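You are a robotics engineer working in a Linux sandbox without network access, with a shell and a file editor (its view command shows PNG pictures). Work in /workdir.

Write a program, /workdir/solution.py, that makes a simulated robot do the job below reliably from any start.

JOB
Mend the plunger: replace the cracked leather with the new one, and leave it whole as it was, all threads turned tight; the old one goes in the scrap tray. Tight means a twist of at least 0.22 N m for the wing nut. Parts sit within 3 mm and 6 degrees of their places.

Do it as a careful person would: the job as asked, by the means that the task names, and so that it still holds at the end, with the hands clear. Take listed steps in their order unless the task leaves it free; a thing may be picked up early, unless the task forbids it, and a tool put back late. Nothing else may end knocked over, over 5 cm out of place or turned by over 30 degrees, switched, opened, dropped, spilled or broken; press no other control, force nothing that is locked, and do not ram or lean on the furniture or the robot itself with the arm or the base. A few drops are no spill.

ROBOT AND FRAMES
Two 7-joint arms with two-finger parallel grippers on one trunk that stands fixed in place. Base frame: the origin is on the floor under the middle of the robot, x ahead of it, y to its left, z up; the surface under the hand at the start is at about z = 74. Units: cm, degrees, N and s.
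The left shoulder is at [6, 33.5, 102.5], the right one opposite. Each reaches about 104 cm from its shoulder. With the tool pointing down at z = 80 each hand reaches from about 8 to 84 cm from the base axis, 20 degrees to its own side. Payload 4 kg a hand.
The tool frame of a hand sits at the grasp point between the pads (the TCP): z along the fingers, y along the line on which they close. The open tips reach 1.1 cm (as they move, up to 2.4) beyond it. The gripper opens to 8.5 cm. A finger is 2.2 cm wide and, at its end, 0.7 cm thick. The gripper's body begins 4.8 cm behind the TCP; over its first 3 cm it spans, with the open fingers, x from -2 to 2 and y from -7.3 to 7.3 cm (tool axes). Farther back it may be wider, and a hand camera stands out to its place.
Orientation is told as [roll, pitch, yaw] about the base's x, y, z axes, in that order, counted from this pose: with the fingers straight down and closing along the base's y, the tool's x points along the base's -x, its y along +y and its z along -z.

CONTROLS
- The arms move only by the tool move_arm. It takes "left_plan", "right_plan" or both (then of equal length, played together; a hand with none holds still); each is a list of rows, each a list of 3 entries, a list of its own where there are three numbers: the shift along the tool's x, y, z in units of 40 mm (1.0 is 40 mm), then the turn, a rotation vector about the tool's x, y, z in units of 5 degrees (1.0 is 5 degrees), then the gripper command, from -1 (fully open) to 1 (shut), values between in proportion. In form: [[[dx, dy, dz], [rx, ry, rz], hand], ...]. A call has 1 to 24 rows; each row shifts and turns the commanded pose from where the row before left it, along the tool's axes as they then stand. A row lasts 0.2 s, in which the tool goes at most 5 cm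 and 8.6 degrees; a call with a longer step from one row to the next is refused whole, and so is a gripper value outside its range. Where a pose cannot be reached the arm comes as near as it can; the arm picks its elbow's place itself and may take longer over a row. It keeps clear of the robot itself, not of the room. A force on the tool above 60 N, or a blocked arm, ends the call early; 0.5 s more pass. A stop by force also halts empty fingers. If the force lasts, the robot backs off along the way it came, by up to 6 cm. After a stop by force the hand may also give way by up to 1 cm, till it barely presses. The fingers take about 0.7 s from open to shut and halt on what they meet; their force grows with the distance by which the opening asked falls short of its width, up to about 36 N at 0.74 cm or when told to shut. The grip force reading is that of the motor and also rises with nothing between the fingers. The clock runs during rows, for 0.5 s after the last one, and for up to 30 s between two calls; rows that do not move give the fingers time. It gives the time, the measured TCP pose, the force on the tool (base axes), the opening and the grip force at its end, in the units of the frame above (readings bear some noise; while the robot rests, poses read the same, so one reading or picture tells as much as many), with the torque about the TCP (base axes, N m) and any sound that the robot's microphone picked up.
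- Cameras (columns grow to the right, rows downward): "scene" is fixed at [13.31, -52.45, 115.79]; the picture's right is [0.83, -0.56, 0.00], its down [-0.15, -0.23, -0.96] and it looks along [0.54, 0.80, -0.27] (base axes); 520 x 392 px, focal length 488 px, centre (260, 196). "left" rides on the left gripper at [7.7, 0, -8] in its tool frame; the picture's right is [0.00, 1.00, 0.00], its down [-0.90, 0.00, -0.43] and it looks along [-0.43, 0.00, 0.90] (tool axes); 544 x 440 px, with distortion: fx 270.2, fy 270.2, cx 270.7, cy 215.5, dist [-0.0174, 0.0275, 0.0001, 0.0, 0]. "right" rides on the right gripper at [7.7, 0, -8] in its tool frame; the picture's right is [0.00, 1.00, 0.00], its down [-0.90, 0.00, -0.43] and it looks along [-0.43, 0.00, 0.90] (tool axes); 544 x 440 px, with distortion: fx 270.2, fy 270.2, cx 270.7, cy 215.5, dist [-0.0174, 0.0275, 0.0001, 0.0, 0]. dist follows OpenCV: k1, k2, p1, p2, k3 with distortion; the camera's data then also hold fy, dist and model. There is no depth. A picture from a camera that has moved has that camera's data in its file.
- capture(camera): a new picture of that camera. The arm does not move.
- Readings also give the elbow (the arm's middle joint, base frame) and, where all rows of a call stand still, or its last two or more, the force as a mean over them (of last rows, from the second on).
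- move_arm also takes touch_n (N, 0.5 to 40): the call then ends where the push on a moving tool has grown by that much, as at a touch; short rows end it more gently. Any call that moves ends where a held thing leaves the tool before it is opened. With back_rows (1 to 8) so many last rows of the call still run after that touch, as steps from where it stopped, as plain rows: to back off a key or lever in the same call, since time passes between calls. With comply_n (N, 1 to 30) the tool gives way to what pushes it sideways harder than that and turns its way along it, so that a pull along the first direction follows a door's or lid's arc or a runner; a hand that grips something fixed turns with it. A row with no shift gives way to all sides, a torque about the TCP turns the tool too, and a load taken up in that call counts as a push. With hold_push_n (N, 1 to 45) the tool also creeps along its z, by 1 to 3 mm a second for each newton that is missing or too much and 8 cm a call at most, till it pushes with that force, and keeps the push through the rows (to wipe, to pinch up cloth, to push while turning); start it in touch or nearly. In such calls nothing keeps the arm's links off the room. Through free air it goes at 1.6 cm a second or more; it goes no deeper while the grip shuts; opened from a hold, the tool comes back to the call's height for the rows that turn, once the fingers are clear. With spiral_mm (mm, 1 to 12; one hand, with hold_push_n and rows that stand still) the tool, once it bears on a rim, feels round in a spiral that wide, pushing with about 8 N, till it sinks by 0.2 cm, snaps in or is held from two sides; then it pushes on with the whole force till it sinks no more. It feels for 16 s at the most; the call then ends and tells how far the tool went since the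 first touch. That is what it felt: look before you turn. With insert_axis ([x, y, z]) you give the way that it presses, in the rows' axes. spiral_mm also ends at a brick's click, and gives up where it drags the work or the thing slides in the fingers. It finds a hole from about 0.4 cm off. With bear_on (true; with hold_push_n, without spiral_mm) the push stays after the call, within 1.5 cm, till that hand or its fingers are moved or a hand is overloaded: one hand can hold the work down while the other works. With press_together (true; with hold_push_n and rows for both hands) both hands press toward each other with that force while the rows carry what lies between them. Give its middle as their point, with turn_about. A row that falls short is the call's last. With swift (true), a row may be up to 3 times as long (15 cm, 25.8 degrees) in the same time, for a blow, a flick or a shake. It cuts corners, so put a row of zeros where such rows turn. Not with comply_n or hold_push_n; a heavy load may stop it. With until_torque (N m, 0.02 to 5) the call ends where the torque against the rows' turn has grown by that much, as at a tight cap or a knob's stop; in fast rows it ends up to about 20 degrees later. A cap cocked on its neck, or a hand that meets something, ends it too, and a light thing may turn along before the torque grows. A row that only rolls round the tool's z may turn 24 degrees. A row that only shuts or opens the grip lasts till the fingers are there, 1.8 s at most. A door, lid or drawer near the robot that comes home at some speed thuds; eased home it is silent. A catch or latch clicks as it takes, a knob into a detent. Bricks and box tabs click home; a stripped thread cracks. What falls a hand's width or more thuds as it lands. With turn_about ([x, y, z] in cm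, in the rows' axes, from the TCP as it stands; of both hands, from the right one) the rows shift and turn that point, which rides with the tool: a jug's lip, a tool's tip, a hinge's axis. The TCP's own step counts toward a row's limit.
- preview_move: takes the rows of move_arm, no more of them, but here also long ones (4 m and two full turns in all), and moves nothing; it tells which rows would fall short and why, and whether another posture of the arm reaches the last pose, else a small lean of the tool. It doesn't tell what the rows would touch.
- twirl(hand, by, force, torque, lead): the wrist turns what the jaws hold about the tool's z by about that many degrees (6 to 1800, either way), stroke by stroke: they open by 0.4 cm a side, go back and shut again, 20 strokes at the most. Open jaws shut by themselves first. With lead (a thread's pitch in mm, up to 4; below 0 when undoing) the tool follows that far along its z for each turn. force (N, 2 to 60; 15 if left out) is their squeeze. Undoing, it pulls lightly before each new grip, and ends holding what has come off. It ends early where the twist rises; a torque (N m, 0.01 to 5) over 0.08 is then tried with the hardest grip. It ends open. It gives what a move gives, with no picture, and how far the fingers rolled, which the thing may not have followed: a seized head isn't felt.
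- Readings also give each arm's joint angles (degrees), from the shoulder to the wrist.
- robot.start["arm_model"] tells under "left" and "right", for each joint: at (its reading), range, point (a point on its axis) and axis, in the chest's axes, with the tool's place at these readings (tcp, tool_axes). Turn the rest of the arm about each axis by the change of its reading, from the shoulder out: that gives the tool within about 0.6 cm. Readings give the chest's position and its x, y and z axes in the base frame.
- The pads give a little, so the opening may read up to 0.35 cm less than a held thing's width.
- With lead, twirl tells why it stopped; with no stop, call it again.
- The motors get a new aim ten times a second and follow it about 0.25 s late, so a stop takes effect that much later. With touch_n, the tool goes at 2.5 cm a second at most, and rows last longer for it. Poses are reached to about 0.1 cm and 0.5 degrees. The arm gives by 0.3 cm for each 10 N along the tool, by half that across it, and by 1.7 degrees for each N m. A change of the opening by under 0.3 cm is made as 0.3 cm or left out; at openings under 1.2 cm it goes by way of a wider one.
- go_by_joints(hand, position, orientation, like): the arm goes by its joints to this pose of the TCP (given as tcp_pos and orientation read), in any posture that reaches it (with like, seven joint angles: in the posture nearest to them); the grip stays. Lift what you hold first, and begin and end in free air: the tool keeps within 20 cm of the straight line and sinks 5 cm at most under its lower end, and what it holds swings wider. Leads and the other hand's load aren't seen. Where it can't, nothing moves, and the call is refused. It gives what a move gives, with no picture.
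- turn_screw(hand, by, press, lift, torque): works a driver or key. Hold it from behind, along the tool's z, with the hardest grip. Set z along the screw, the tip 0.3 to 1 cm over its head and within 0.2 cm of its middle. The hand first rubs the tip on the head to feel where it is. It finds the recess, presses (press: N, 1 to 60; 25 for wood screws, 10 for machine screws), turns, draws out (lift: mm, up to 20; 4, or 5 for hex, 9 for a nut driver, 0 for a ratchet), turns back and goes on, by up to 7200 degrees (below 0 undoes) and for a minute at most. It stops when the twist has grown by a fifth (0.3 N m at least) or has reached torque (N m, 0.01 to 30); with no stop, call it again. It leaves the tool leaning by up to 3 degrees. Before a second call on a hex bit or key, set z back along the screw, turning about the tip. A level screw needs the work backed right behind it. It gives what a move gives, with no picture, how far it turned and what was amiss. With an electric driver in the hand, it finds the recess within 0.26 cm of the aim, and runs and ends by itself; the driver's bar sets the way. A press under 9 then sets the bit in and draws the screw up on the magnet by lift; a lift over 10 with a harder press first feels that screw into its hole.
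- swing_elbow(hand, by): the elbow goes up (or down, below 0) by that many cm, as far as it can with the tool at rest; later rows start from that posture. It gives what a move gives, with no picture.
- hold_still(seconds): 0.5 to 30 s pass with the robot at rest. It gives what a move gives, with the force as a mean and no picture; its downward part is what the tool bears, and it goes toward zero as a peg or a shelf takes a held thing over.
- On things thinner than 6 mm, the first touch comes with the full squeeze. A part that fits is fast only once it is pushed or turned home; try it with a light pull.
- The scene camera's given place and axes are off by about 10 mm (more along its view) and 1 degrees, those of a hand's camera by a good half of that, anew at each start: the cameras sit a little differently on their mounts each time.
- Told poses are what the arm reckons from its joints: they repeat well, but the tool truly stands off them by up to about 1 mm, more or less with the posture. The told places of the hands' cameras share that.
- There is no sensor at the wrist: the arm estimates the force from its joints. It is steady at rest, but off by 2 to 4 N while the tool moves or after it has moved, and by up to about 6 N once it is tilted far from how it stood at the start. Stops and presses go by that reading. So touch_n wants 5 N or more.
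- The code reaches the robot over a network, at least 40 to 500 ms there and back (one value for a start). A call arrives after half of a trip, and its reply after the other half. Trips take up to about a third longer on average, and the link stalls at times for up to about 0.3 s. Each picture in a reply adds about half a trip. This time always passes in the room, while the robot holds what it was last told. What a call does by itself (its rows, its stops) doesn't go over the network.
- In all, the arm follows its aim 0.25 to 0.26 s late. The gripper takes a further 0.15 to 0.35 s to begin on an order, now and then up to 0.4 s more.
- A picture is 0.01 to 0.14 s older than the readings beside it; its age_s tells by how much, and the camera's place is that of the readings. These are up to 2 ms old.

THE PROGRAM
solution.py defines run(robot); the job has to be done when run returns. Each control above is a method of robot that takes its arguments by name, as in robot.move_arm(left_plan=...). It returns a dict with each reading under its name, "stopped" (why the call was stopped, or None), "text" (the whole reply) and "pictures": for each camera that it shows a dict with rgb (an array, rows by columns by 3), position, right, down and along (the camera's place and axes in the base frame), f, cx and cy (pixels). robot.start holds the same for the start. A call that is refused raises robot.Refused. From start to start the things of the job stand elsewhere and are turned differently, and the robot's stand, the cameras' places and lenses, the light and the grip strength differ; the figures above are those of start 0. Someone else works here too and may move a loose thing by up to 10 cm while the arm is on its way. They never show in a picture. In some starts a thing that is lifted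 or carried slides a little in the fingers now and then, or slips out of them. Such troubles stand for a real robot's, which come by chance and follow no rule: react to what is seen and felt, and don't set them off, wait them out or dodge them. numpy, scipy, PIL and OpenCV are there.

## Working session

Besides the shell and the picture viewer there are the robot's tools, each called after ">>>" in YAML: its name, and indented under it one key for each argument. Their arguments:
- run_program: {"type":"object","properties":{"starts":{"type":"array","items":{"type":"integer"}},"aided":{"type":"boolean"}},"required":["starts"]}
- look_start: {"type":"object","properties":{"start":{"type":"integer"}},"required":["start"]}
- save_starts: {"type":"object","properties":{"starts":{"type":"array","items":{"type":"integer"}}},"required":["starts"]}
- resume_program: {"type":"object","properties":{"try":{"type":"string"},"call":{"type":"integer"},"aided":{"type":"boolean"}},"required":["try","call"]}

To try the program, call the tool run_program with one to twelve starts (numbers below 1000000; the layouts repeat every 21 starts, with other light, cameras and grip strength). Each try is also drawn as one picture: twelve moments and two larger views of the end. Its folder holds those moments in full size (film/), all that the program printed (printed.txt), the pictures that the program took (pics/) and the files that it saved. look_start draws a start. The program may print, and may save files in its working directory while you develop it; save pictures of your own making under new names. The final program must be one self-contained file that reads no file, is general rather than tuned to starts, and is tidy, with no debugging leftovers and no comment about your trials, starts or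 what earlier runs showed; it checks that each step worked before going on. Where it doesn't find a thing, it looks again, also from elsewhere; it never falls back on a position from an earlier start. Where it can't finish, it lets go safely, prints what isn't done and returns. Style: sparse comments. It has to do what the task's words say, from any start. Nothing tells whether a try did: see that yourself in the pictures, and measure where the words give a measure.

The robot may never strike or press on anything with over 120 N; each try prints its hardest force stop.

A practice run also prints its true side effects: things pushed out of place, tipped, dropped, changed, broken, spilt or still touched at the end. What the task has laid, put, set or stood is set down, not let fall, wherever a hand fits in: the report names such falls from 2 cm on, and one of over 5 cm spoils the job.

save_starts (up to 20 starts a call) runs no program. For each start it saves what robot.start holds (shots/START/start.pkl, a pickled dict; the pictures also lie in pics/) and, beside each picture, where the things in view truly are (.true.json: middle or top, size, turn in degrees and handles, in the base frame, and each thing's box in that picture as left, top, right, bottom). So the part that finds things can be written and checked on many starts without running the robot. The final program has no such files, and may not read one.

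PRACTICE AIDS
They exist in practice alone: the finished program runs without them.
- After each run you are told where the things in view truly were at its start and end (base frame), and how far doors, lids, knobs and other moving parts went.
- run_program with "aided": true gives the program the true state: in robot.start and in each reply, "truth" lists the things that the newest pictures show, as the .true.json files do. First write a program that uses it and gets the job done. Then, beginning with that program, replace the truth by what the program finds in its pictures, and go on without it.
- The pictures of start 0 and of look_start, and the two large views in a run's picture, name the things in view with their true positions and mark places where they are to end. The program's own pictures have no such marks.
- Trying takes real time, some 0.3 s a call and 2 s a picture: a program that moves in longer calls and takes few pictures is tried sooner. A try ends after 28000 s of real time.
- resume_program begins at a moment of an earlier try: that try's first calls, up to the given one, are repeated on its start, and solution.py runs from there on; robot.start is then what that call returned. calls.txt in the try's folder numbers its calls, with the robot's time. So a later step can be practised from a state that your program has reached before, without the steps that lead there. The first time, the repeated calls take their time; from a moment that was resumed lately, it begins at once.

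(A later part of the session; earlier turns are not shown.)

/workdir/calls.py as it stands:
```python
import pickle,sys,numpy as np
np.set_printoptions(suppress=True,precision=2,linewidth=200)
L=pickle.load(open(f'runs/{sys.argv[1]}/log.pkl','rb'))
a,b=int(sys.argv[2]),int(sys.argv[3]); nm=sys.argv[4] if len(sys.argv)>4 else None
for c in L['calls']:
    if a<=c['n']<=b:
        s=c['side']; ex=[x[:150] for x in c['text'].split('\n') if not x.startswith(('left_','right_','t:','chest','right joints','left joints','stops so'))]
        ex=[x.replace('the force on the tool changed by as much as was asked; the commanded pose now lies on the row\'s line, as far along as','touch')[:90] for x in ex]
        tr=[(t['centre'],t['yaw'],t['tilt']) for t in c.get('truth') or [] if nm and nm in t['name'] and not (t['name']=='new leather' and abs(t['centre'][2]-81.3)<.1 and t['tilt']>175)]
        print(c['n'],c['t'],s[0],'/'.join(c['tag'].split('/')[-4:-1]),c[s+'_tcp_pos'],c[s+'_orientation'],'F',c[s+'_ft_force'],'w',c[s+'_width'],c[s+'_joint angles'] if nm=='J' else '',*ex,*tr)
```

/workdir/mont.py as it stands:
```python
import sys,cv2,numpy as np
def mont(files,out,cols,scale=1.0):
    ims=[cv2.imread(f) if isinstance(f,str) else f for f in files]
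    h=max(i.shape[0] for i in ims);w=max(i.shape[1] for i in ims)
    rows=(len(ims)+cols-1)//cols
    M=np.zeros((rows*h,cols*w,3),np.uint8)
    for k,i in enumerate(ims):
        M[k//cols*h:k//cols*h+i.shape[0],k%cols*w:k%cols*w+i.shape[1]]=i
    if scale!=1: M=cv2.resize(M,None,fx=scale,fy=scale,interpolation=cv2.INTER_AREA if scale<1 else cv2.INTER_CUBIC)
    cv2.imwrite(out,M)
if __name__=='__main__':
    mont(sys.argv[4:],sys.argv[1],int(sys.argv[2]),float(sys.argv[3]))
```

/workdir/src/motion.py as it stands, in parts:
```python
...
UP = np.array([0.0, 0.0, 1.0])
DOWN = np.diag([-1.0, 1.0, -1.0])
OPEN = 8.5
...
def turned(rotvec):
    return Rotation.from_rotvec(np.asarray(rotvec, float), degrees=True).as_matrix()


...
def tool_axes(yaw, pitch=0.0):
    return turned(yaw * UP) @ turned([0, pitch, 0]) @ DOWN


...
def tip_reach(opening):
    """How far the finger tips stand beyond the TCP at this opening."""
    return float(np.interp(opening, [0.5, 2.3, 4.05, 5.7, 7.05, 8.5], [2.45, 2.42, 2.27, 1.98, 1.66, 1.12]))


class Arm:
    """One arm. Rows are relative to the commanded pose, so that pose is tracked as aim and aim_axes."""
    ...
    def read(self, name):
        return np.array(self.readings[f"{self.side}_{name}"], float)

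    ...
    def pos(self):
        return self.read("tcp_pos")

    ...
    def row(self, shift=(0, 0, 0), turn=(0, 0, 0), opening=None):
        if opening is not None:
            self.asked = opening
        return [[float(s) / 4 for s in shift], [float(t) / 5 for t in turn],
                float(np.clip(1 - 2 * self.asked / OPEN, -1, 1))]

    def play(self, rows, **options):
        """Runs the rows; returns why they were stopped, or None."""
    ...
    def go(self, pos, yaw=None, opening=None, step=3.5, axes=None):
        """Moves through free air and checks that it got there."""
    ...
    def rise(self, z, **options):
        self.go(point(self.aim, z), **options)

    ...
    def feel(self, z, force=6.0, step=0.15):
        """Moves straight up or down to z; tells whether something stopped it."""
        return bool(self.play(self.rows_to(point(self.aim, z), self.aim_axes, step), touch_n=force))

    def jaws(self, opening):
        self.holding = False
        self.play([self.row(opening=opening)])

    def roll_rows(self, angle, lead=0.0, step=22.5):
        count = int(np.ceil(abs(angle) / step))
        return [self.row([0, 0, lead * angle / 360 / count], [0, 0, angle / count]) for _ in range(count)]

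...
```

```bash
cd /workdir; python3 calls.py 018_start6 68 90 cracked; python3 calls.py 018_start3 196 202 J | cut -c1-250; cat > pics.py <<'E'
import pickle,sys,cv2,numpy as np
from mont import mont
def load(r): return pickle.load(open(f'runs/{r}/log.pkl','rb'))
if __name__=='__main__':
    ims=[]
    for r in sys.argv[3:]:
        for p in load(r)['pics']:
            if any(k in (p['note'] or '')+p['tag'] for k in sys.argv[1].split(',')):
                im=np.ascontiguousarray(p['pic']['rgb'][110:390,130:410,::-1]); cv2.putText(im,f"{r} {p['n']}",(2,12),0,0.45,(0,0,255)); ims.append(im)
    mont(ims,'v/a.png',int(sys.argv[2]))
E
python3 pics.py "held plunger" 5 018_start{2,6,7,3,5,9}
```

```text
68 150.7 r park/rise/go [58.08, -5.03, 91.19] [0.0, 0.2, -0.1] F [0.7, -0.2, -1.1] w 5.2  ([58.0, -5.0, 84.3], -90.0, 0)
70 152.9 r park/go [43.04, -15.0, 91.12] [0.0, -0.1, -0.2] F [1.3, 0.0, -0.8] w 5.2  ([58.0, -5.0, 84.3], -90.0, 0)
71 154.6 r park/rise/go [43.0, -15.01, 77.13] [0.0, -0.1, -0.1] F [0.3, -0.9, 0.1] w 5.2  ([58.0, -5.0, 84.3], -90.0, 0)
72 157.3 r park/feel [43.05, -15.0, 76.17] [0.0, -0.1, -0.1] F [1.0, -0.3, 0.2] w 5.2  stopped in row 10 (right hand): touch  ([58.0, -5.0, 84.3], -90.0, 0)
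73 158.4 r park/jaws [43.06, -15.0, 76.17] [0.0, -0.1, -0.1] F [1.2, -0.3, -0.2] w 6.81  ([58.0, -5.0, 84.3], -90.0, 0)
74 160.3 r park/rise/go [43.05, -15.09, 92.54] [0.1, -0.1, -0.1] F [0.9, -1.0, -0.8] w 6.81  ([58.0, -5.0, 84.3], -90.0, 0)
75 162.3 r go [58.02, -5.01, 92.52] [0.0, 0.0, -0.1] F [-0.1, -0.3, -0.5] w 3.4  ([58.0, -5.0, 84.3], -90.0, 0)
77 163.7 r settle/go [58.03, -5.03, 87.62] [0.0, -0.1, -0.1] F [1.5, -0.5, -0.7] w 3.4  ([58.0, -5.0, 84.3], -90.0, 0)
78 165.2 r jaws [58.03, -5.02, 87.63] [0.0, -0.1, -0.2] F [1.6, -0.3, -0.9] w 2.39  ([58.0, -5.0, 84.3], -90.0, 0)
79 167.4 r park/rise/go [58.05, -5.04, 92.76] [0.0, -0.1, -0.1] F [1.0, -0.5, -3.4] w 2.39  ([58.0, -5.0, 89.5], -90.0, 0)
81 169.4 r park/go [43.04, -5.04, 92.71] [0.1, -0.1, -0.1] F [1.2, 0.1, -2.3] w 2.39  ([43.0, -5.1, 89.4], -90.0, 0)
82 171.2 r park/rise/go [43.05, -5.05, 78.73] [0.0, -0.1, -0.1] F [0.8, 0.3, -2.7] w 2.39  ([43.0, -5.1, 75.4], -90.0, 0)
83 173.3 r park/feel [43.05, -5.0, 78.06] [0.0, -0.1, -0.1] F [-0.4, -0.8, -1.3] w 2.39  stopped in row 8 (right hand): touch t ([43.0, -5.0, 74.8], -90.0, 0)
84 174.6 r park/jaws [43.05, -5.0, 78.06] [0.0, -0.1, -0.1] F [-0.1, -0.7, -1.4] w 3.45  ([43.0, -5.0, 74.8], -90.0, 0)
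85 176.3 r park/rise/go [42.96, -5.02, 92.57] [0.0, -0.1, -0.1] F [0.6, -0.3, -0.9] w 3.45  ([43.0, -5.0, 74.8], -90.0, 0)
86 178.2 r go [58.03, -4.99, 92.52] [-0.1, 0.0, -0.1] F [-0.6, 0.1, 0.3] w 7.43  ([43.0, -5.0, 74.8], -90.0, 0)
88 179.6 r settle/go [58.0, -5.01, 85.58] [-0.1, 0.1, -0.1] F [0.9, 0.7, -1.5] w 7.43  ([43.0, -5.0, 74.8], -90.0, 0)
89 181.2 r jaws [58.06, -5.01, 85.98] [0.0, -0.2, 0.1] F [0.6, 1.0, 4.2] w 0.81  ([43.0, -5.0, 74.8], -90.0, 0)
90 183.9 r park/rise/go [58.11, -5.0, 86.02] [0.0, 1.9, -0.3] F [3.9, 2.3, -1.8] w 0.81  stopped in row 8 (right hand): the arm was blocked (hand on something outside); the comman ([43.0, -5.0, 74.8], -90.0, 0)
196 428.2 r  [57.96, -10.02, 89.43] [-0.1, 0.1, 179.9] F [-3.5, -2.7, -0.3] w 4.0 [53.0, 54.0, 63.5, 74.3, -47.6, 79.1, 8.3]
197 434.3 r  [58.01, -10.03, 89.48] [0.1, 0.2, 0.1] F [0.7, -0.2, 1.7] w 4.0 [-4.8, 60.8, -70.4, 70.7, 55.7, 83.4, 121.4]
198 436.0 r  [57.98, -10.02, 89.36] [-0.1, 0.2, -57.3] F [2.3, 1.0, 1.0] w 4.0 [8.5, 46.2, -30.4, 71.6, 23.0, 68.2, 83.2] stopped in row 4 (right hand): the torque grew by the amount asked; the commanded pose is 
199 437.4 r jaws [57.96, -10.04, 89.44] [-0.2, 0.2, -56.2] F [2.0, 0.0, 0.5] w 5.45 [8.3, 46.3, -30.7, 71.5, 23.2, 68.5, 84.1]
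200 438.6 r rise/go [57.91, -10.01, 92.57] [-0.1, 0.2, -56.2] F [0.8, -0.2, -0.4] w 5.45 [8.3, 44.5, -31.3, 68.8, 22.3, 72.7, 85.0]
202 442.6 r go [32.47, -42.3, 105.18] [-0.1, 0.1, -39.2] F [1.6, 0.2, 0.8] w 5.45 [-50.9, -2.5, -29.5, 107.6, -1.2, 74.7, 162.5]
```

View /workdir/v/a.png

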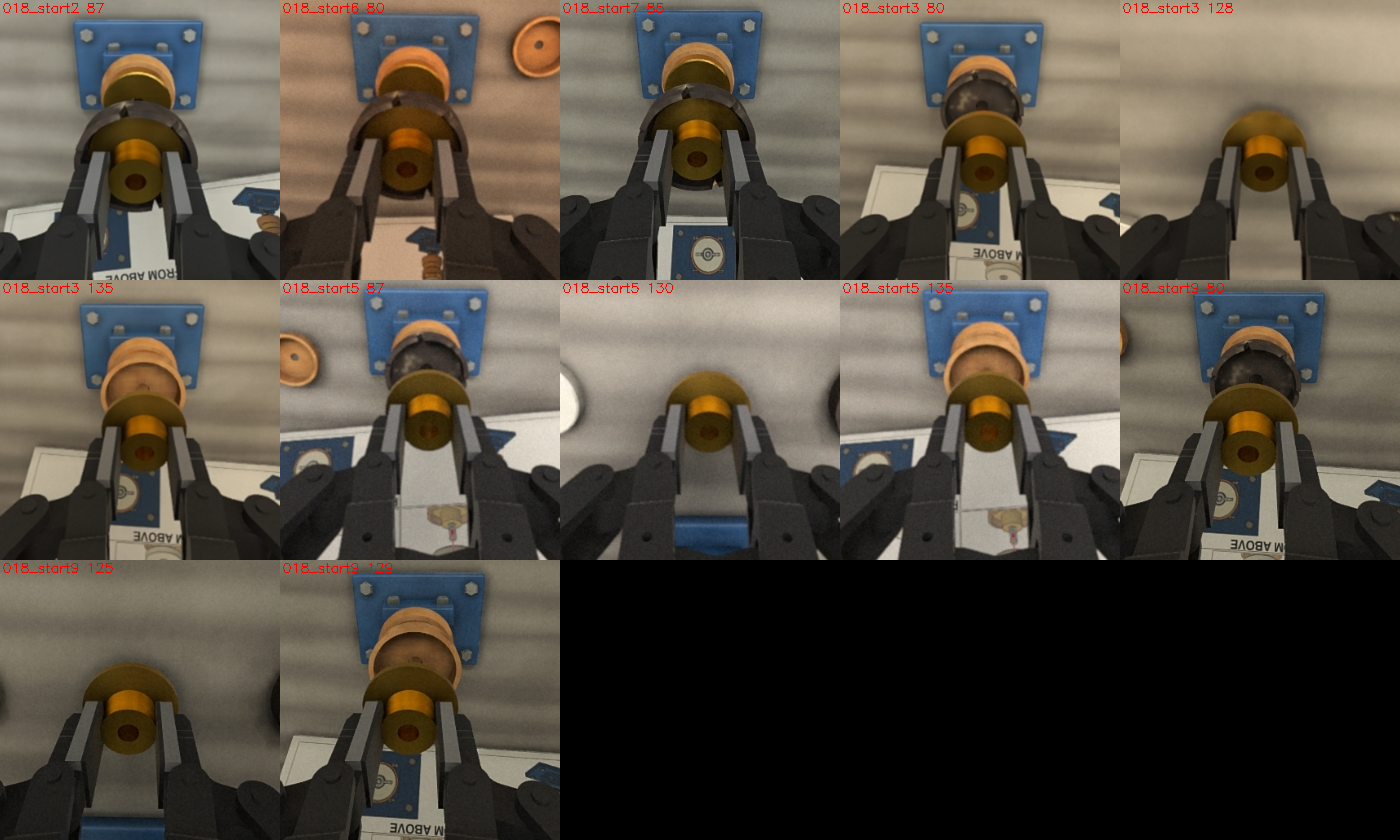

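```bash
cd /workdir; cat > src/exp.py <<'E'
np.set_printoptions(suppress=True,precision=2,linewidth=200)
def setup(robot,wr=0,wl=OPEN):
    R=dict(robot.start); a,b=Arm(robot,'right',R),Arm(robot,'left',R); a.asked=wr; b.asked=wl
    def s(tag,*names,arm=a):
        tr=[(t['centre'],t['yaw'],t['tilt']) for n in names for t in R.get('truth') or [] if n in t['name'] and not (t['name']=='new leather' and abs(t['centre'][2]-81.3)<.1 and t['tilt']>175)]
        print(tag,arm.pos,arm.read('orientation'),'F',arm.read('ft_force'),arm.read('moment')[2],'w',arm.width,*tr,*[x for x in R['text'].split('\n') if 'heard' in x],(R['stopped'] or '')[:60])
    return R,a,b,s
E
cat src/motion.py src/exp.py - > solution.py <<'E'
def run(robot):
    R,a,b,s=setup(robot); N=('follower','cracked')
    for d in [0.2,0.3,0.5]:
        a.rise(a.aim[2]+d,step=0.1); s('up',*N)
    a.play(a.roll_rows(60,step=12)); s('roll',*N); print(a.read('joint angles'))
    a.play(a.roll_rows(120,step=12)); s('roll',*N); print(a.read('joint angles'),R['t'])
    a.play(a.roll_rows(-180,step=12)); s('roll',*N); print(a.read('joint angles'),R['t'])
    a.feel(87.0,force=15); s('down',*N)
    a.play(a.roll_rows(60,step=6),hold_push_n=25); s('twist',*N)
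    a.rise(88.8); s('up',*N)
    a.play([a.row(turn=[0,3,0])]*2,turn_about=[0,0,3]); s('tilt',*N)
E
```

```text
(no output)
```

>>> resume_program:
  try: "018_start6"
  call: 78
  aided: true

```text
start 6: the program crashed; ended at 184 s after 9 calls; force stops 0; side effects: pl follower is still touched; picture: runs/019_start6/film.png
truly, at the start (base frame, cm): new leather middle [58.0, -5.0, 81.3], turned -90.0 degrees; plunger spacer middle [58.0, -5.0, 82.8], turned -90.0 degrees; new leather middle [56.3, 7.1, 74.8], turned -110.0 degrees; plunger follower middle [58.0, -5.0, 85.0], turned -90.0 degrees; nylon guide disc middle [58.0, -5.0, 86.6], turned -90.0 degrees; wing nut middle [58.0, -5.0, 88.2], turned -90.0 degrees; cracked leather middle [58.0, -5.0, 84.3], turned -90.0 degrees; scrap top [59.0, 22.0, 74.4], turned -90.0 degrees; scrap tray middle [59.0, 22.0, 75.2], turned -90.0 degrees
truly, at the end (base frame, cm): new leather middle [58.0, -5.0, 81.3], turned -92.0 degrees; plunger spacer middle [58.0, -5.0, 82.8], turned -136.0 degrees; new leather middle [56.3, 7.1, 74.8], turned -110.0 degrees; plunger follower middle [58.0, -4.9, 85.1], turned -136.0 degrees; nylon guide disc middle [43.1, -15.0, 74.4], turned -90.0 degrees; wing nut middle [42.9, -25.0, 75.1], turned 81.0 degrees; cracked leather middle [58.0, -4.9, 84.5], turned -136.0 degrees; scrap top [59.0, 22.0, 74.4], turned -90.0 degrees; scrap tray middle [59.0, 22.0, 75.2], turned -90.0 degrees; plunger leaflet middle [89.5, -12.5, 87.3], turned -87.0 degrees
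up [58.04 -5.02 87.82] [ 0.  -0.1 -0.1] F [ 0.8 -0.6 -1.9] 0.08 w 2.39 ([58.0, -5.0, 85.2], -90.0, 0) ([58.0, -5.0, 84.5], -90.0, 0) 
up [58.06 -5.01 88.11] [ 0.  -0.1 -0.1] F [ 1.  -0.6 -2.5] 0.08 w 2.39 ([58.0, -5.0, 85.5], -90.0, 0) ([58.0, -5.0, 84.8], -90.0, 0) 
up [58.06 -5.02 88.67] [ 0.  -0.1 -0.1] F [-0.1 -0.2 -3. ] 0.07 w 2.39 ([58.0, -5.0, 86.1], -90.0, 0) ([58.0, -5.0, 85.4], -90.0, 0) 
roll [58.03 -5.   88.67] [  0.2   0.1 -60.1] F [ 1.5  0.9 -1.5] 0.0 w 2.39 ([58.0, -5.0, 86.1], -150.0, 0) ([58.0, -5.0, 85.4], -150.0, 0) 
[  7.6  54.  -47.1  66.2  37.9  74.3  68.2]
roll [58.05 -4.93 88.66] [  -0.1    0.2 -179.9] F [ 0.5 -0.7 -2.2] 0.14 w 2.39 ([58.0, -4.9, 86.1], 90.0, 0) ([58.0, -4.9, 85.4], 90.0, 0) 
[ 18.1  47.6 -21.2  66.8  16.8  68.2 -39. ] 174.0
roll [58.06 -5.04 88.67] [ 0.2 -0.1 -0.2] F [-0.1  0.1 -2.6] 0.12 w 2.39 ([58.0, -5.0, 86.1], -90.0, 0) ([58.0, -5.0, 85.4], -90.0, 0) 
[  4.   58.4 -59.3  66.   48.2  79.1 122.8] 177.6
down [58.06 -4.97 87.6 ] [ 0.  -0.2  0.2] F [-1.7 -1.   8.9] 0.15 w 2.39 ([58.0, -5.0, 85.0], -90.0, 0) ([58.0, -5.0, 84.3], -90.0, 0) 
twist [58.16 -5.1  86.98] [  0.3  -0.1 -59.7] F [-4.8 -4.7 24.9] 0.32 w 2.37 ([58.1, -5.0, 85.0], -136.0, 0) ([58.1, -5.0, 84.3], -136.0, 0) 
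Traceback (most recent call last):
  File "solution.py", line 213, in run
    a.rise(88.8); s('up',*N)
    ~~~~~~^^^^^^
  File "solution.py", line 157, in rise
    self.go(point(self.aim, z), **options)
    ~~~~~~~^^^^^^^^^^^^^^^^^^^^^^^^^^^^^^^
  File "solution.py", line 154, in go
    raise Trouble(f"the {self.side} arm did not get to {pos.round(1)}: {stop or 'out of reach'}")
<run_path>.Trouble: the right arm did not get to [58.1 -5.  88.8]: out of reach
```

```bash
cd /workdir; cat src/motion.py src/exp.py - > solution.py <<'E'
def run(robot):
    R,a,b,s=setup(robot); N=('follower','cracked')
    c=np.array([t['centre'] for t in R['truth'] if t['name']=='cracked leather'][0])
    head=-70; d=turned(head*UP)@[1,0,0]
    a.jaws(3.4); a.go(a.aim,head+180); a.jaws(0); s('main',*N)
    ax=tool_axes(head+180,80)
    print(ax)
    tcp=c-ax[:,2]*(tip_reach(5.5)-1.0)
    R.update(robot.go_by_joints(hand='left',position=(tcp-20*d+[0,0,10]).tolist(),orientation=Rotation.from_matrix(ax@DOWN).as_euler('xyz',degrees=True).tolist()))
    b.aim,b.aim_axes=b.pos,b.axes; s('helper',arm=b); print(b.read('joint angles'),R['left_elbow'])
    b.go(tcp-10*d,axes=ax); robot.capture(camera='left')
    b.go(tcp,step=1.5); s('helper',arm=b); print(b.read('joint angles'))
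    robot.capture(camera='left');robot.capture(camera='scene')
    b.jaws(0); s('helper',*N,arm=b)
    for i in range(14):
        z=a.pos[2]; a.play([a.row([0,0,-0.2])]); s('pull',*N)
        if a.pos[2]>88.9: break
E
```

```text
(no output)
```

>>> resume_program:
  try: "018_start6"
  call: 78
  aided: true

```text
start 6: the program ran to its end; ended at 195 s after 18 calls; force stops 0; side effects: pl worn is still touched; pl follower is still touched; picture: runs/020_start6/film.png
truly, at the start (base frame, cm): new leather middle [58.0, -5.0, 81.3], turned -90.0 degrees; plunger spacer middle [58.0, -5.0, 82.8], turned -90.0 degrees; new leather middle [56.3, 7.1, 74.8], turned -110.0 degrees; plunger follower middle [58.0, -5.0, 85.0], turned -90.0 degrees; nylon guide disc middle [58.0, -5.0, 86.6], turned -90.0 degrees; wing nut middle [58.0, -5.0, 88.2], turned -90.0 degrees; cracked leather middle [58.0, -5.0, 84.3], turned -90.0 degrees; scrap top [59.0, 22.0, 74.4], turned -90.0 degrees; scrap tray middle [59.0, 22.0, 75.2], turned -90.0 degrees
truly, at the end (base frame, cm): new leather middle [58.0, -5.0, 81.3], turned -90.0 degrees; plunger spacer middle [58.0, -5.1, 82.8], turned -91.0 degrees; new leather middle [56.3, 7.1, 74.8], turned -110.0 degrees; plunger follower middle [58.0, -5.0, 86.5], turned -90.0 degrees; nylon guide disc middle [43.1, -15.0, 74.4], turned -90.0 degrees; wing nut middle [42.9, -25.0, 75.1], turned 81.0 degrees; cracked leather middle [58.0, -5.0, 84.4], turned -90.0 degrees; scrap top [59.0, 22.0, 74.4], turned -90.0 degrees; scrap tray middle [59.0, 22.0, 75.2], turned -90.0 degrees; plunger leaflet middle [89.5, -12.5, 87.3], turned -87.0 degrees
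main [58.06 -5.02 87.61] [  0.   -0.2 110.3] F [ 0.6  0.3 -0.8] 0.12 w 2.39 ([58.0, -5.0, 85.0], -90.0, 0) ([58.0, -5.0, 84.3], -90.0, 0) 
[[ 0.06 -0.94  0.34]
 [-0.16 -0.34 -0.93]
 [ 0.98  0.   -0.17]]
helper [50.81 14.68 94.46] [ -0.6  80.1 109.5] F [ 1.5  1.8 -0.2] -0.06 w 8.51 
[114.9 -91.4  97.6 125.3  32.3  10.2  64.6] [24.88, 70.62, 102.1]
helper [57.63 -4.05 84.49] [  0.7  79.7 110.7] F [ 1.1  2.  -0.6] 0.03 w 8.51 
[146.8 -98.2 108.4 109.9  35.6 -10.3  66.6]
helper [57.59 -4.02 84.49] [  1.2  79.8 111.1] F [ 1.2  0.3 -0.3] 0.1 w 5.63 ([58.0, -5.0, 85.0], -90.0, 0) ([58.0, -5.0, 84.3], -90.0, 0) 
pull [58.03 -5.04 87.77] [  0.1  -0.1 110.3] F [ 0.4 -0.3 -2.1] 0.09 w 2.39 ([58.0, -5.0, 85.2], -90.0, 0) ([58.0, -5.0, 84.4], -90.0, 0) 
pull [58.06 -5.04 87.98] [  0.   -0.2 110.3] F [ 1.3 -0.3 -2.4] 0.08 w 2.39 ([58.0, -5.0, 85.4], -90.0, 0) ([58.0, -5.0, 84.4], -90.0, 0) 
pull [58.06 -5.01 88.17] [  0.   -0.2 110.3] F [ 1.1 -0.8 -2.1] 0.1 w 2.39 ([58.0, -5.0, 85.6], -90.0, 0) ([58.0, -5.0, 84.4], -90.0, 0) 
pull [58.08 -5.01 88.43] [  0.   -0.2 110.3] F [ 1.1 -1.5 -2.7] 0.06 w 2.39 ([58.0, -5.0, 85.9], -90.0, 0) ([58.0, -5.0, 84.4], -90.0, 0) 
pull [58.04 -5.05 88.64] [  0.   -0.2 110.3] F [-0.7 -1.1 -1.9] 0.09 w 2.39 ([58.0, -5.0, 86.1], -90.0, 0) ([58.0, -5.0, 84.4], -90.0, 0) 
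pull [58.05 -5.02 88.83] [  0.   -0.2 110.3] F [-0.1 -0.1 -2. ] 0.06 w 2.39 ([58.0, -5.0, 86.3], -90.0, 0) ([58.0, -5.0, 84.4], -90.0, 0) 
pull [58.02 -5.05 89.04] [  0.   -0.2 110.3] F [ 0.2 -0.6 -2.1] 0.07 w 2.39 ([58.0, -5.0, 86.5], -90.0, 0) ([58.0, -5.0, 84.4], -90.0, 0)
```

```bash
cd /workdir; head -12 runs/020_start6/printed.txt; ls runs/020_start6/*/; python3 mont.py v/a.png 3 1 runs/020_start6/pics/*.png $(ls runs/020_start6/film/*.png | tail -3)
```

```text
main [58.06 -5.02 87.61] [  0.   -0.2 110.3] F [ 0.6  0.3 -0.8] 0.12 w 2.39 ([58.0, -5.0, 85.0], -90.0, 0) ([58.0, -5.0, 84.3], -90.0, 0) 
[[ 0.06 -0.94  0.34]
 [-0.16 -0.34 -0.93]
 [ 0.98  0.   -0.17]]
helper [50.81 14.68 94.46] [ -0.6  80.1 109.5] F [ 1.5  1.8 -0.2] -0.06 w 8.51 
[114.9 -91.4  97.6 125.3  32.3  10.2  64.6] [24.88, 70.62, 102.1]
helper [57.63 -4.05 84.49] [  0.7  79.7 110.7] F [ 1.1  2.  -0.6] 0.03 w 8.51 
[146.8 -98.2 108.4 109.9  35.6 -10.3  66.6]
helper [57.59 -4.02 84.49] [  1.2  79.8 111.1] F [ 1.2  0.3 -0.3] 0.1 w 5.63 ([58.0, -5.0, 85.0], -90.0, 0) ([58.0, -5.0, 84.3], -90.0, 0) 
pull [58.03 -5.04 87.77] [  0.1  -0.1 110.3] F [ 0.4 -0.3 -2.1] 0.09 w 2.39 ([58.0, -5.0, 85.2], -90.0, 0) ([58.0, -5.0, 84.4], -90.0, 0) 
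pull [58.06 -5.04 87.98] [  0.   -0.2 110.3] F [ 1.3 -0.3 -2.4] 0.08 w 2.39 ([58.0, -5.0, 85.4], -90.0, 0) ([58.0, -5.0, 84.4], -90.0, 0) 
pull [58.06 -5.01 88.17] [  0.   -0.2 110.3] F [ 1.1 -0.8 -2.1] 0.1 w 2.39 ([58.0, -5.0, 85.6], -90.0, 0) ([58.0, -5.0, 84.4], -90.0, 0) 
runs/020_start6/film/:
00_164s.png
01_164s.png
02_174s.png
03_174s.png
04_174s.png
05_184s.png
06_184s.png
07_187s.png
08_187s.png
09_187s.png
10_195s.png
11_195s.png

runs/020_start6/pics/:
110_left.json
110_left.png
112_left.json
112_left.png
113_scene.json
113_scene.png
```

```bash
cd /workdir && ls && ls runs src && cat src/motion.py
```

```text
base.py
body.py
calls.py
crop.py
mont.py
pics
pics.py
runs
shots
solution.py
src
start0
summ.py
v
runs:
002_start0
003_start0
004_start0
005_start0
006_start0
007_start0
008_start0
009_start0
010_start0
011_start0
012_start0
013_start0
014_start0
015_start0
016_start0
017_start1
017_start2
018_start2
018_start3
018_start5
018_start6
018_start7
018_start9
019_start6
020_start6

src:
aided.py
exp.py
logger.py
motion.py
import cv2
import numpy as np
from scipy.optimize import least_squares
from scipy.spatial.transform import Rotation

UP = np.array([0.0, 0.0, 1.0])
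DOWN = np.diag([-1.0, 1.0, -1.0])
OPEN = 8.5


class Trouble(Exception):
    """A step did not work out."""


class Slipped(Trouble):
    """The held part has left the fingers."""


def turned(rotvec):
    return Rotation.from_rotvec(np.asarray(rotvec, float), degrees=True).as_matrix()


def rotvec(matrix):
    return Rotation.from_matrix(matrix).as_rotvec(degrees=True)


def tool_axes(yaw, pitch=0.0):
    return turned(yaw * UP) @ turned([0, pitch, 0]) @ DOWN


def wrap(angle, period=360.0):
    return (angle + period / 2) % period - period / 2


def heading(v):
    return float(np.degrees(np.arctan2(v[1], v[0])))


def length(v):
    return float(np.linalg.norm(v))


def point(xy, z):
    return np.array([xy[0], xy[1], z], float)


def tip_reach(opening):
    """How far the finger tips stand beyond the TCP at this opening."""
    return float(np.interp(opening, [0.5, 2.3, 4.05, 5.7, 7.05, 8.5], [2.45, 2.42, 2.27, 1.98, 1.66, 1.12]))


class Arm:
    """One arm. Rows are relative to the commanded pose, so that pose is tracked as aim and aim_axes."""

    def __init__(self, robot, side, readings):
        self.robot, self.side, self.readings = robot, side, readings
        self.sign = 1.0 if side == "left" else -1.0
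        model = robot.start["arm_model"][side]
        joints = np.array(model["point"])
        self.shoulder = np.array(readings["chest position"]) + joints[1]
        self.span = length(joints[3] - joints[1]) + length(joints[5] - joints[3])
        self.hand_length = length(np.array(model["tcp"]) - joints[5])
        self.aim, self.aim_axes = self.pos, self.axes
        self.asked = OPEN
        self.holding = False
        self.mount = np.zeros(6)
        self.calibrated = False

    def read(self, name):
        return np.array(self.readings[f"{self.side}_{name}"], float)

    @property
    def pos(self):
        return self.read("tcp_pos")

    @property
    def axes(self):
        return Rotation.from_euler("xyz", self.read("orientation"), degrees=True).as_matrix() @ DOWN

    @property
    def width(self):
        return float(self.read("width"))

    @property
    def yaw(self):
        return wrap(heading(self.aim_axes[:, 1]) - 90)

    def slack(self, pos, axes=DOWN):
        """The arm's spare reach at this pose."""
        return self.span - length(pos - self.hand_length * axes[:, 2] - self.shoulder)

    def wrist_angle(self, xy, yaw):
        """About where the last joint stands with the tool pointing down there."""
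        return wrap(180 + self.sign * (heading(np.asarray(xy)[:2] - self.shoulder[:2]) - yaw))

    def easy_yaw(self, xy):
        """The yaw nearest to straight ahead that keeps the last joint off its limit."""
        bearing = heading(np.asarray(xy)[:2] - self.shoulder[:2])
        return self.sign * max(0.0, self.sign * bearing + 22)

    def row(self, shift=(0, 0, 0), turn=(0, 0, 0), opening=None):
        if opening is not None:
            self.asked = opening
        return [[float(s) / 4 for s in shift], [float(t) / 5 for t in turn],
                float(np.clip(1 - 2 * self.asked / OPEN, -1, 1))]

    def play(self, rows, **options):
        """Runs the rows; returns why they were stopped, or None."""
        for first in range(0, len(rows), 24):
            batch = rows[first:first + 24]
            reply = self.robot.move_arm(**{f"{self.side}_plan": batch}, **options)
            self.readings.update(reply)
            for shift, turn, _ in batch:
                self.aim = self.aim + self.aim_axes @ np.array(shift) * 4
                self.aim_axes = self.aim_axes @ turned(np.array(turn) * 5)
            stop = reply["stopped"]
            if "spiral_mm" in options or (stop and "row's line" not in stop):
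                self.aim, self.aim_axes = self.pos, self.axes
            elif stop or "hold_push_n" in options:
                self.aim[2] = self.pos[2]
            if stop:
                return stop
        return None

    def rows_to(self, pos, axes, step, turn=None):
        """Rows along a straight line; turn gives the way round for a turn about the vertical."""
        spin = np.zeros(3) if turn is None else turn * UP
        rest = rotvec(self.aim_axes.T @ turned(-spin) @ axes)
        way = pos - self.aim
        count = max(1, int(np.ceil(max(length(way) / step, (length(spin) + length(rest)) / 8))))
        poses = [turned(spin * k / count) @ self.aim_axes @ turned(rest * k / count) for k in range(count + 1)]
        return [self.row(a.T @ way / count, rotvec(a.T @ b)) for a, b in zip(poses, poses[1:])]

    def go(self, pos, yaw=None, opening=None, step=3.5, axes=None):
        """Moves through free air and checks that it got there."""
        pos, turn = np.array(pos, float), None
        if opening is not None:
            self.asked = opening
        if yaw is not None:
            swing = wrap(heading(pos - self.shoulder) - heading(self.aim - self.shoulder))
            about = swing - self.sign * (self.wrist_angle(pos, yaw) - self.read("joint angles")[6])
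            turn = about + wrap(yaw - self.yaw - about)
            axes = tool_axes(yaw) if axes is None else axes
        axes = self.aim_axes if axes is None else axes
        stop = self.play(self.rows_to(pos, axes, step, turn) + [self.row()])
        gap, skew = self.pos - self.aim, rotvec(self.aim_axes.T @ self.axes)
        short = length(gap) > 0.5 or length(skew) > 2.5
        gain = 1.0 if short else 0.2
        self.aim, self.aim_axes = self.aim + gain * gap, self.aim_axes @ turned(gain * skew)
        if self.holding and (self.width < 0.2 or (stop and "left the tool" in stop)):
            self.holding = False
            raise Slipped("the part slipped out of the fingers")
        if stop or short:
            raise Trouble(f"the {self.side} arm did not get to {pos.round(1)}: {stop or 'out of reach'}")

    def rise(self, z, **options):
        self.go(point(self.aim, z), **options)

    def settle(self, pos, tolerance=0.05):
        """Goes to pos and works off what the joints' friction leaves."""
        self.go(pos)
        for _ in range(3):
            miss = pos - self.pos
            if length(miss[:2]) < tolerance:
                break
            self.aim = self.aim - 0.45 * miss
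            self.go(pos)

    def feel(self, z, force=6.0, step=0.15):
        """Moves straight up or down to z; tells whether something stopped it."""
        return bool(self.play(self.rows_to(point(self.aim, z), self.aim_axes, step), touch_n=force))

    def jaws(self, opening):
        self.holding = False
        self.play([self.row(opening=opening)])

    def roll_rows(self, angle, lead=0.0, step=22.5):
        count = int(np.ceil(abs(angle) / step))
        return [self.row([0, 0, lead * angle / 360 / count], [0, 0, angle / count]) for _ in range(count)]

    @property
    def rest_pos(self):
        return self.shoulder + [30.0, 7.0 * self.sign, 6.0]

    def unfold(self):
        """Takes up the plain elbow-up posture at the resting place."""
        yaw = self.easy_yaw(self.rest_pos)
        like = [-self.sign * heading(self.rest_pos - self.shoulder), 5, 0, 100, 0, 75, 158]
        try:
            self.readings.update(self.robot.go_by_joints(
                hand=self.side, position=self.rest_pos.tolist(), orientation=[0.0, 0.0, yaw], like=like))
        except self.robot.Refused as why:
            print(f"The {self.side} arm keeps its posture: {why}")
        self.aim, self.aim_axes = self.pos, self.axes
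        self.go(self.rest_pos, yaw, OPEN)
```

```bash
cd /workdir && cat src/aided.py && cat src/logger.py && cat src/exp.py && cat pics.py calls.py mont.py crop.py summ.py
```

```text
def run(robot):
    R=dict(robot.start); arms={s:Arm(robot,s,R) for s in('left','right')}
    a,b=arms['right'],arms['left']
    P={'wing nut':(4.0,5.4,0.48,87.1),'nylon guide disc':(5.2,6.8,0.1,86.2),'plunger follower':(2.4,3.4,1.3,83.9),'cracked leather':(5.6,7.4,0.15,83.5),'new leather':(5.6,7.2,0.15,83.5)}
    known={}
    def upd(tr):
        for t in tr:
            if 'centre' in t and not(t['name']=='new leather' and abs(t['centre'][2]-81.3)<0.2): known[t['name']]=t
    upd(R['truth'])
    def cap(arm,note):
        robot._note=note; upd(robot.capture(camera=arm.side)['truth'])
    c=np.array(known['wing nut']['centre'][:2])
    b.unfold(); a.unfold()
    a.go(point(c+[-12,-8],100),a.easy_yaw(c+[-12,-8])); cap(a,'overview')
    a.go(point(c+[-4,0],95),0); cap(a,'cal')
    for y in [-5,-95,-185,-275]:
        a.go(point(c,91.5),y); cap(a,'cal')
    a.go(point(c,91.5),-180,opening=5.4); a.settle(point(c,89.85))
    for k in range(16):
        a.play([a.row(opening=0)]+a.roll_rows(-180,0.125))
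        z=a.pos[2]; a.play([a.row([0,0,-0.3])])
        if a.pos[2]-z>0.12: break
        a.play([a.row([0,0,0.3]),a.row(opening=5.2)]+a.roll_rows(180))
    print('strokes',k+1)
    lp=np.array(known['new leather']['centre'][:2]); spots=[]
    for d in [(-15,-10),(-15,0),(-15,10),(-15,-20),(-24,-5),(-24,5),(-24,-15),(-5,-16),(-24,14)]:
        if length(c+d-lp)>9.5: spots.append(c+d)
    spots=sorted(spots[:4],key=lambda s:s[1])
    def gz(n): return P[n][2]+tip_reach(P[n][0])
    def park(arm,n,xy,floor=74,z=None):
        arm.holding=True
        try:
            arm.rise(z or 89+gz(n),step=0.8); cap(arm,'held '+n)
            arm.go(point(xy,arm.aim[2]),arm.easy_yaw(xy)); arm.rise(floor+1+gz(n))
            arm.feel(floor-0.4+gz(n))
        except Slipped: print('slip',n,R['t'],arm.pos)
        arm.jaws(P[n][1]); arm.rise(92.5); floor>74 and cap(arm,'table '+n)
    def pick(arm,n):
        for i in range(3):
            t=known[n]; xy=np.array(t['centre'][:2]); y=arm.easy_yaw(xy)
            if xy[0]>c[0]+4 and abs(xy[1]-c[1])<8: y=-50 if xy[1]<c[1]+1 and xy[1]>c[1]-2 else -90
            if n=='wing nut': y=wrap(t['yaw']+90+70,180)-70
            arm.go(point(xy,92.5),y,opening=OPEN); (n in('new leather','wing nut')) and cap(arm,'table '+n); arm.rise(81); cap(arm,'table '+n)
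            if length(np.array(known[n]['centre'][:2])-xy)<0.3: break
            print('moved',n,xy,known[n]['centre']); arm.rise(92.5)
        if known[n]['tilt']>10 and n!='cracked leather' and not(n=='nylon guide disc' and known[n]['tilt']>170): raise Trouble(str(known[n]))
        arm.jaws(P[n][1]); arm.settle(point(xy,known[n]['foot_top_z'][0]+gz(n))); arm.jaws(0); arm.holding=True
    park(a,'wing nut',spots[0])
    for n,s in zip(list(P)[1:4],spots[1:]):
        a.go(point(c,92.5),0,opening=P[n][1]); cap(a,'stack '+n); a.settle(point(c,P[n][3]+gz(n))); a.jaws(0)
        park(a,n,s)
    for n in ['new leather','plunger follower','nylon guide disc','wing nut']:
        for i in range(3):
            try:
                pick(a,n); a.rise(a.aim[2]+1.5); cap(a,'held '+n)
                a.rise(89+gz(n)); a.go(point(c,89+gz(n)),0); a.settle(point(c,88.7+gz(n))); cap(a,'held '+n)
                off=np.array(known[n]['centre'][:2])-a.pos[:2]
                if length(off)>0.12 or known[n]['tilt']>2: print('off',n,off,known[n]['tilt']); a.settle(point(c-off,88.7+gz(n)))
                a.feel(P[n][3]+gz(n)-0.4,step=0.25); print('seat',n,round(a.pos[2]-gz(n)-P[n][3],2))
                break
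            except Slipped:
                print('slip',n,R['t'],a.pos); a.jaws(OPEN); a.rise(93); cap(a,'search '+n)
        if n!='wing nut': a.jaws(P[n][1]); a.rise(92.5); cap(a,'stack '+n)
    a.play(a.roll_rows(180),hold_push_n=5)
    for k in range(15):
        a.play([a.row(opening=5.2)]+a.roll_rows(-180)+[a.row(opening=0)])
        if a.play(a.roll_rows(180,0.125),until_torque=0.35): break
    print('strokes',k+1)
    a.jaws(5.4); a.rise(92.5); cap(a,'stack wing nut')
    a.go([32,-42,105],a.easy_yaw([32,-42]))
    t=np.array(known['scrap tray']['centre'][:2]) if 'scrap tray' in known else c+[1,27]
    for y,z in [(30,100),(30,86),(120,86),(210,92),(300,86)]:
        b.go(point(t,z),y); cap(b,'cal tray')
    b.go(point(t,93),30)
    pick(b,'cracked leather'); park(b,'cracked leather',np.array(known['scrap tray']['centre'][:2]),74.4)


import pickle as _pk, traceback as _tb, sys as _sys, time as _time
class _Log:
    def __init__(s, robot):
        s.r=robot; s.start=robot.start; s.Refused=robot.Refused; s.now=dict(robot.start); s.pics=[]; s.calls=[]; s.n=0
    def __getattr__(s,name):
        def f(**kw):
            fr=_sys._getframe(1); st=[]
            while fr is not None and fr.f_code.co_name!='run':
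                st.append(fr.f_code.co_name); fr=fr.f_back
            out=getattr(s.r,name)(**kw); s.n+=1
            tag='/'.join(st[::-1][1:])
            if name=='capture':
                s.pics.append(dict(n=s.n,tag=tag,note=getattr(s,'_note',None) if '_note' in s.__dict__ else None,cam=kw['camera'],pic=out['pictures'][kw['camera']],truth=out.get('truth'),now={k:v for k,v in s.now.items() if k not in('pictures','truth','text')}))
            elif name!='preview_move':
                s.now.update(out); side='left' if 'left_plan' in kw or kw.get('hand')=='left' else 'right'
                s.calls.append(dict(n=s.n,tag=tag,side=side,opts={k:v for k,v in kw.items() if 'plan' not in k},**{k:v for k,v in out.items() if k!='pictures'}))
            return out
        return f
_run=run; _run.__code__=_run.__code__.replace(co_name="main")
def run(robot):
    L=_Log(robot)
    try: _run(L)
    except Exception as e: print('CRASH',repr(e),[(f.name,f.lineno) for f in _tb.extract_tb(e.__traceback__)][1:])
    _pk.dump(dict(start=robot.start,pics=L.pics,calls=L.calls),open('log.pkl','wb'))
np.set_printoptions(suppress=True,precision=2,linewidth=200)
def setup(robot,wr=0,wl=OPEN):
    R=dict(robot.start); a,b=Arm(robot,'right',R),Arm(robot,'left',R); a.asked=wr; b.asked=wl
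    def s(tag,*names,arm=a):
        tr=[(t['centre'],t['yaw'],t['tilt']) for n in names for t in R.get('truth') or [] if n in t['name'] and not (t['name']=='new leather' and abs(t['centre'][2]-81.3)<.1 and t['tilt']>175)]
        print(tag,arm.pos,arm.read('orientation'),'F',arm.read('ft_force'),arm.read('moment')[2],'w',arm.width,*tr,*[x for x in R['text'].split('\n') if 'heard' in x],(R['stopped'] or '')[:60])
    return R,a,b,s
import pickle,sys,cv2,numpy as np
from mont import mont
def load(r): return pickle.load(open(f'runs/{r}/log.pkl','rb'))
if __name__=='__main__':
    ims=[]
    for r in sys.argv[3:]:
        for p in load(r)['pics']:
            if any(k in (p['note'] or '')+p['tag'] for k in sys.argv[1].split(',')):
                im=np.ascontiguousarray(p['pic']['rgb'][110:390,130:410,::-1]); cv2.putText(im,f"{r} {p['n']}",(2,12),0,0.45,(0,0,255)); ims.append(im)
    mont(ims,'v/a.png',int(sys.argv[2]))
import pickle,sys,numpy as np
np.set_printoptions(suppress=True,precision=2,linewidth=200)
L=pickle.load(open(f'runs/{sys.argv[1]}/log.pkl','rb'))
a,b=int(sys.argv[2]),int(sys.argv[3]); nm=sys.argv[4] if len(sys.argv)>4 else None
for c in L['calls']:
    if a<=c['n']<=b:
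        s=c['side']; ex=[x[:150] for x in c['text'].split('\n') if not x.startswith(('left_','right_','t:','chest','right joints','left joints','stops so'))]
        ex=[x.replace('the force on the tool changed by as much as was asked; the commanded pose now lies on the row\'s line, as far along as','touch')[:90] for x in ex]
        tr=[(t['centre'],t['yaw'],t['tilt']) for t in c.get('truth') or [] if nm and nm in t['name'] and not (t['name']=='new leather' and abs(t['centre'][2]-81.3)<.1 and t['tilt']>175)]
        print(c['n'],c['t'],s[0],'/'.join(c['tag'].split('/')[-4:-1]),c[s+'_tcp_pos'],c[s+'_orientation'],'F',c[s+'_ft_force'],'w',c[s+'_width'],c[s+'_joint angles'] if nm=='J' else '',*ex,*tr)
import sys,cv2,numpy as np
def mont(files,out,cols,scale=1.0):
    ims=[cv2.imread(f) if isinstance(f,str) else f for f in files]
    h=max(i.shape[0] for i in ims);w=max(i.shape[1] for i in ims)
    rows=(len(ims)+cols-1)//cols
    M=np.zeros((rows*h,cols*w,3),np.uint8)
    for k,i in enumerate(ims):
        M[k//cols*h:k//cols*h+i.shape[0],k%cols*w:k%cols*w+i.shape[1]]=i
    if scale!=1: M=cv2.resize(M,None,fx=scale,fy=scale,interpolation=cv2.INTER_AREA if scale<1 else cv2.INTER_CUBIC)
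    cv2.imwrite(out,M)
if __name__=='__main__':
    mont(sys.argv[4:],sys.argv[1],int(sys.argv[2]),float(sys.argv[3]))
import cv2,sys,numpy as np
from mont import mont
def crop(f,cx,cy,h,s):
    im=cv2.imread(f) if isinstance(f,str) else f
    c=cv2.getRectSubPix(im,(2*h,2*h),(cx-0.5,cy-0.5))
    return cv2.resize(c,None,fx=s,fy=s,interpolation=cv2.INTER_CUBIC)
import json,pickle,sys
for s in range(20):
    d=pickle.load(open(f'shots/{s}/start.pkl','rb'))
    print('---',s,d['left_tcp_pos'],d['left_orientation'],d['right_tcp_pos'],d['right_orientation'],d['chest position'],d['pictures']['scene']['position'],d['pictures']['scene']['along'])
    seen={}
    for c in ['scene','left','right']:
        for t in json.load(open(f'shots/{s}/pics/000_{c}.true.json'))['things']:
            k=(t['name'],tuple(t.get('centre',t.get('top'))))
            seen.setdefault(k,[t,''])[1]+=c[0]
    for k,(t,c) in sorted(seen.items(),key=lambda kv:kv[0][1][2]):
        print('  ',k,t['size'],t['yaw'],t.get('tilt'),t.get('foot_top_z'),c)
```

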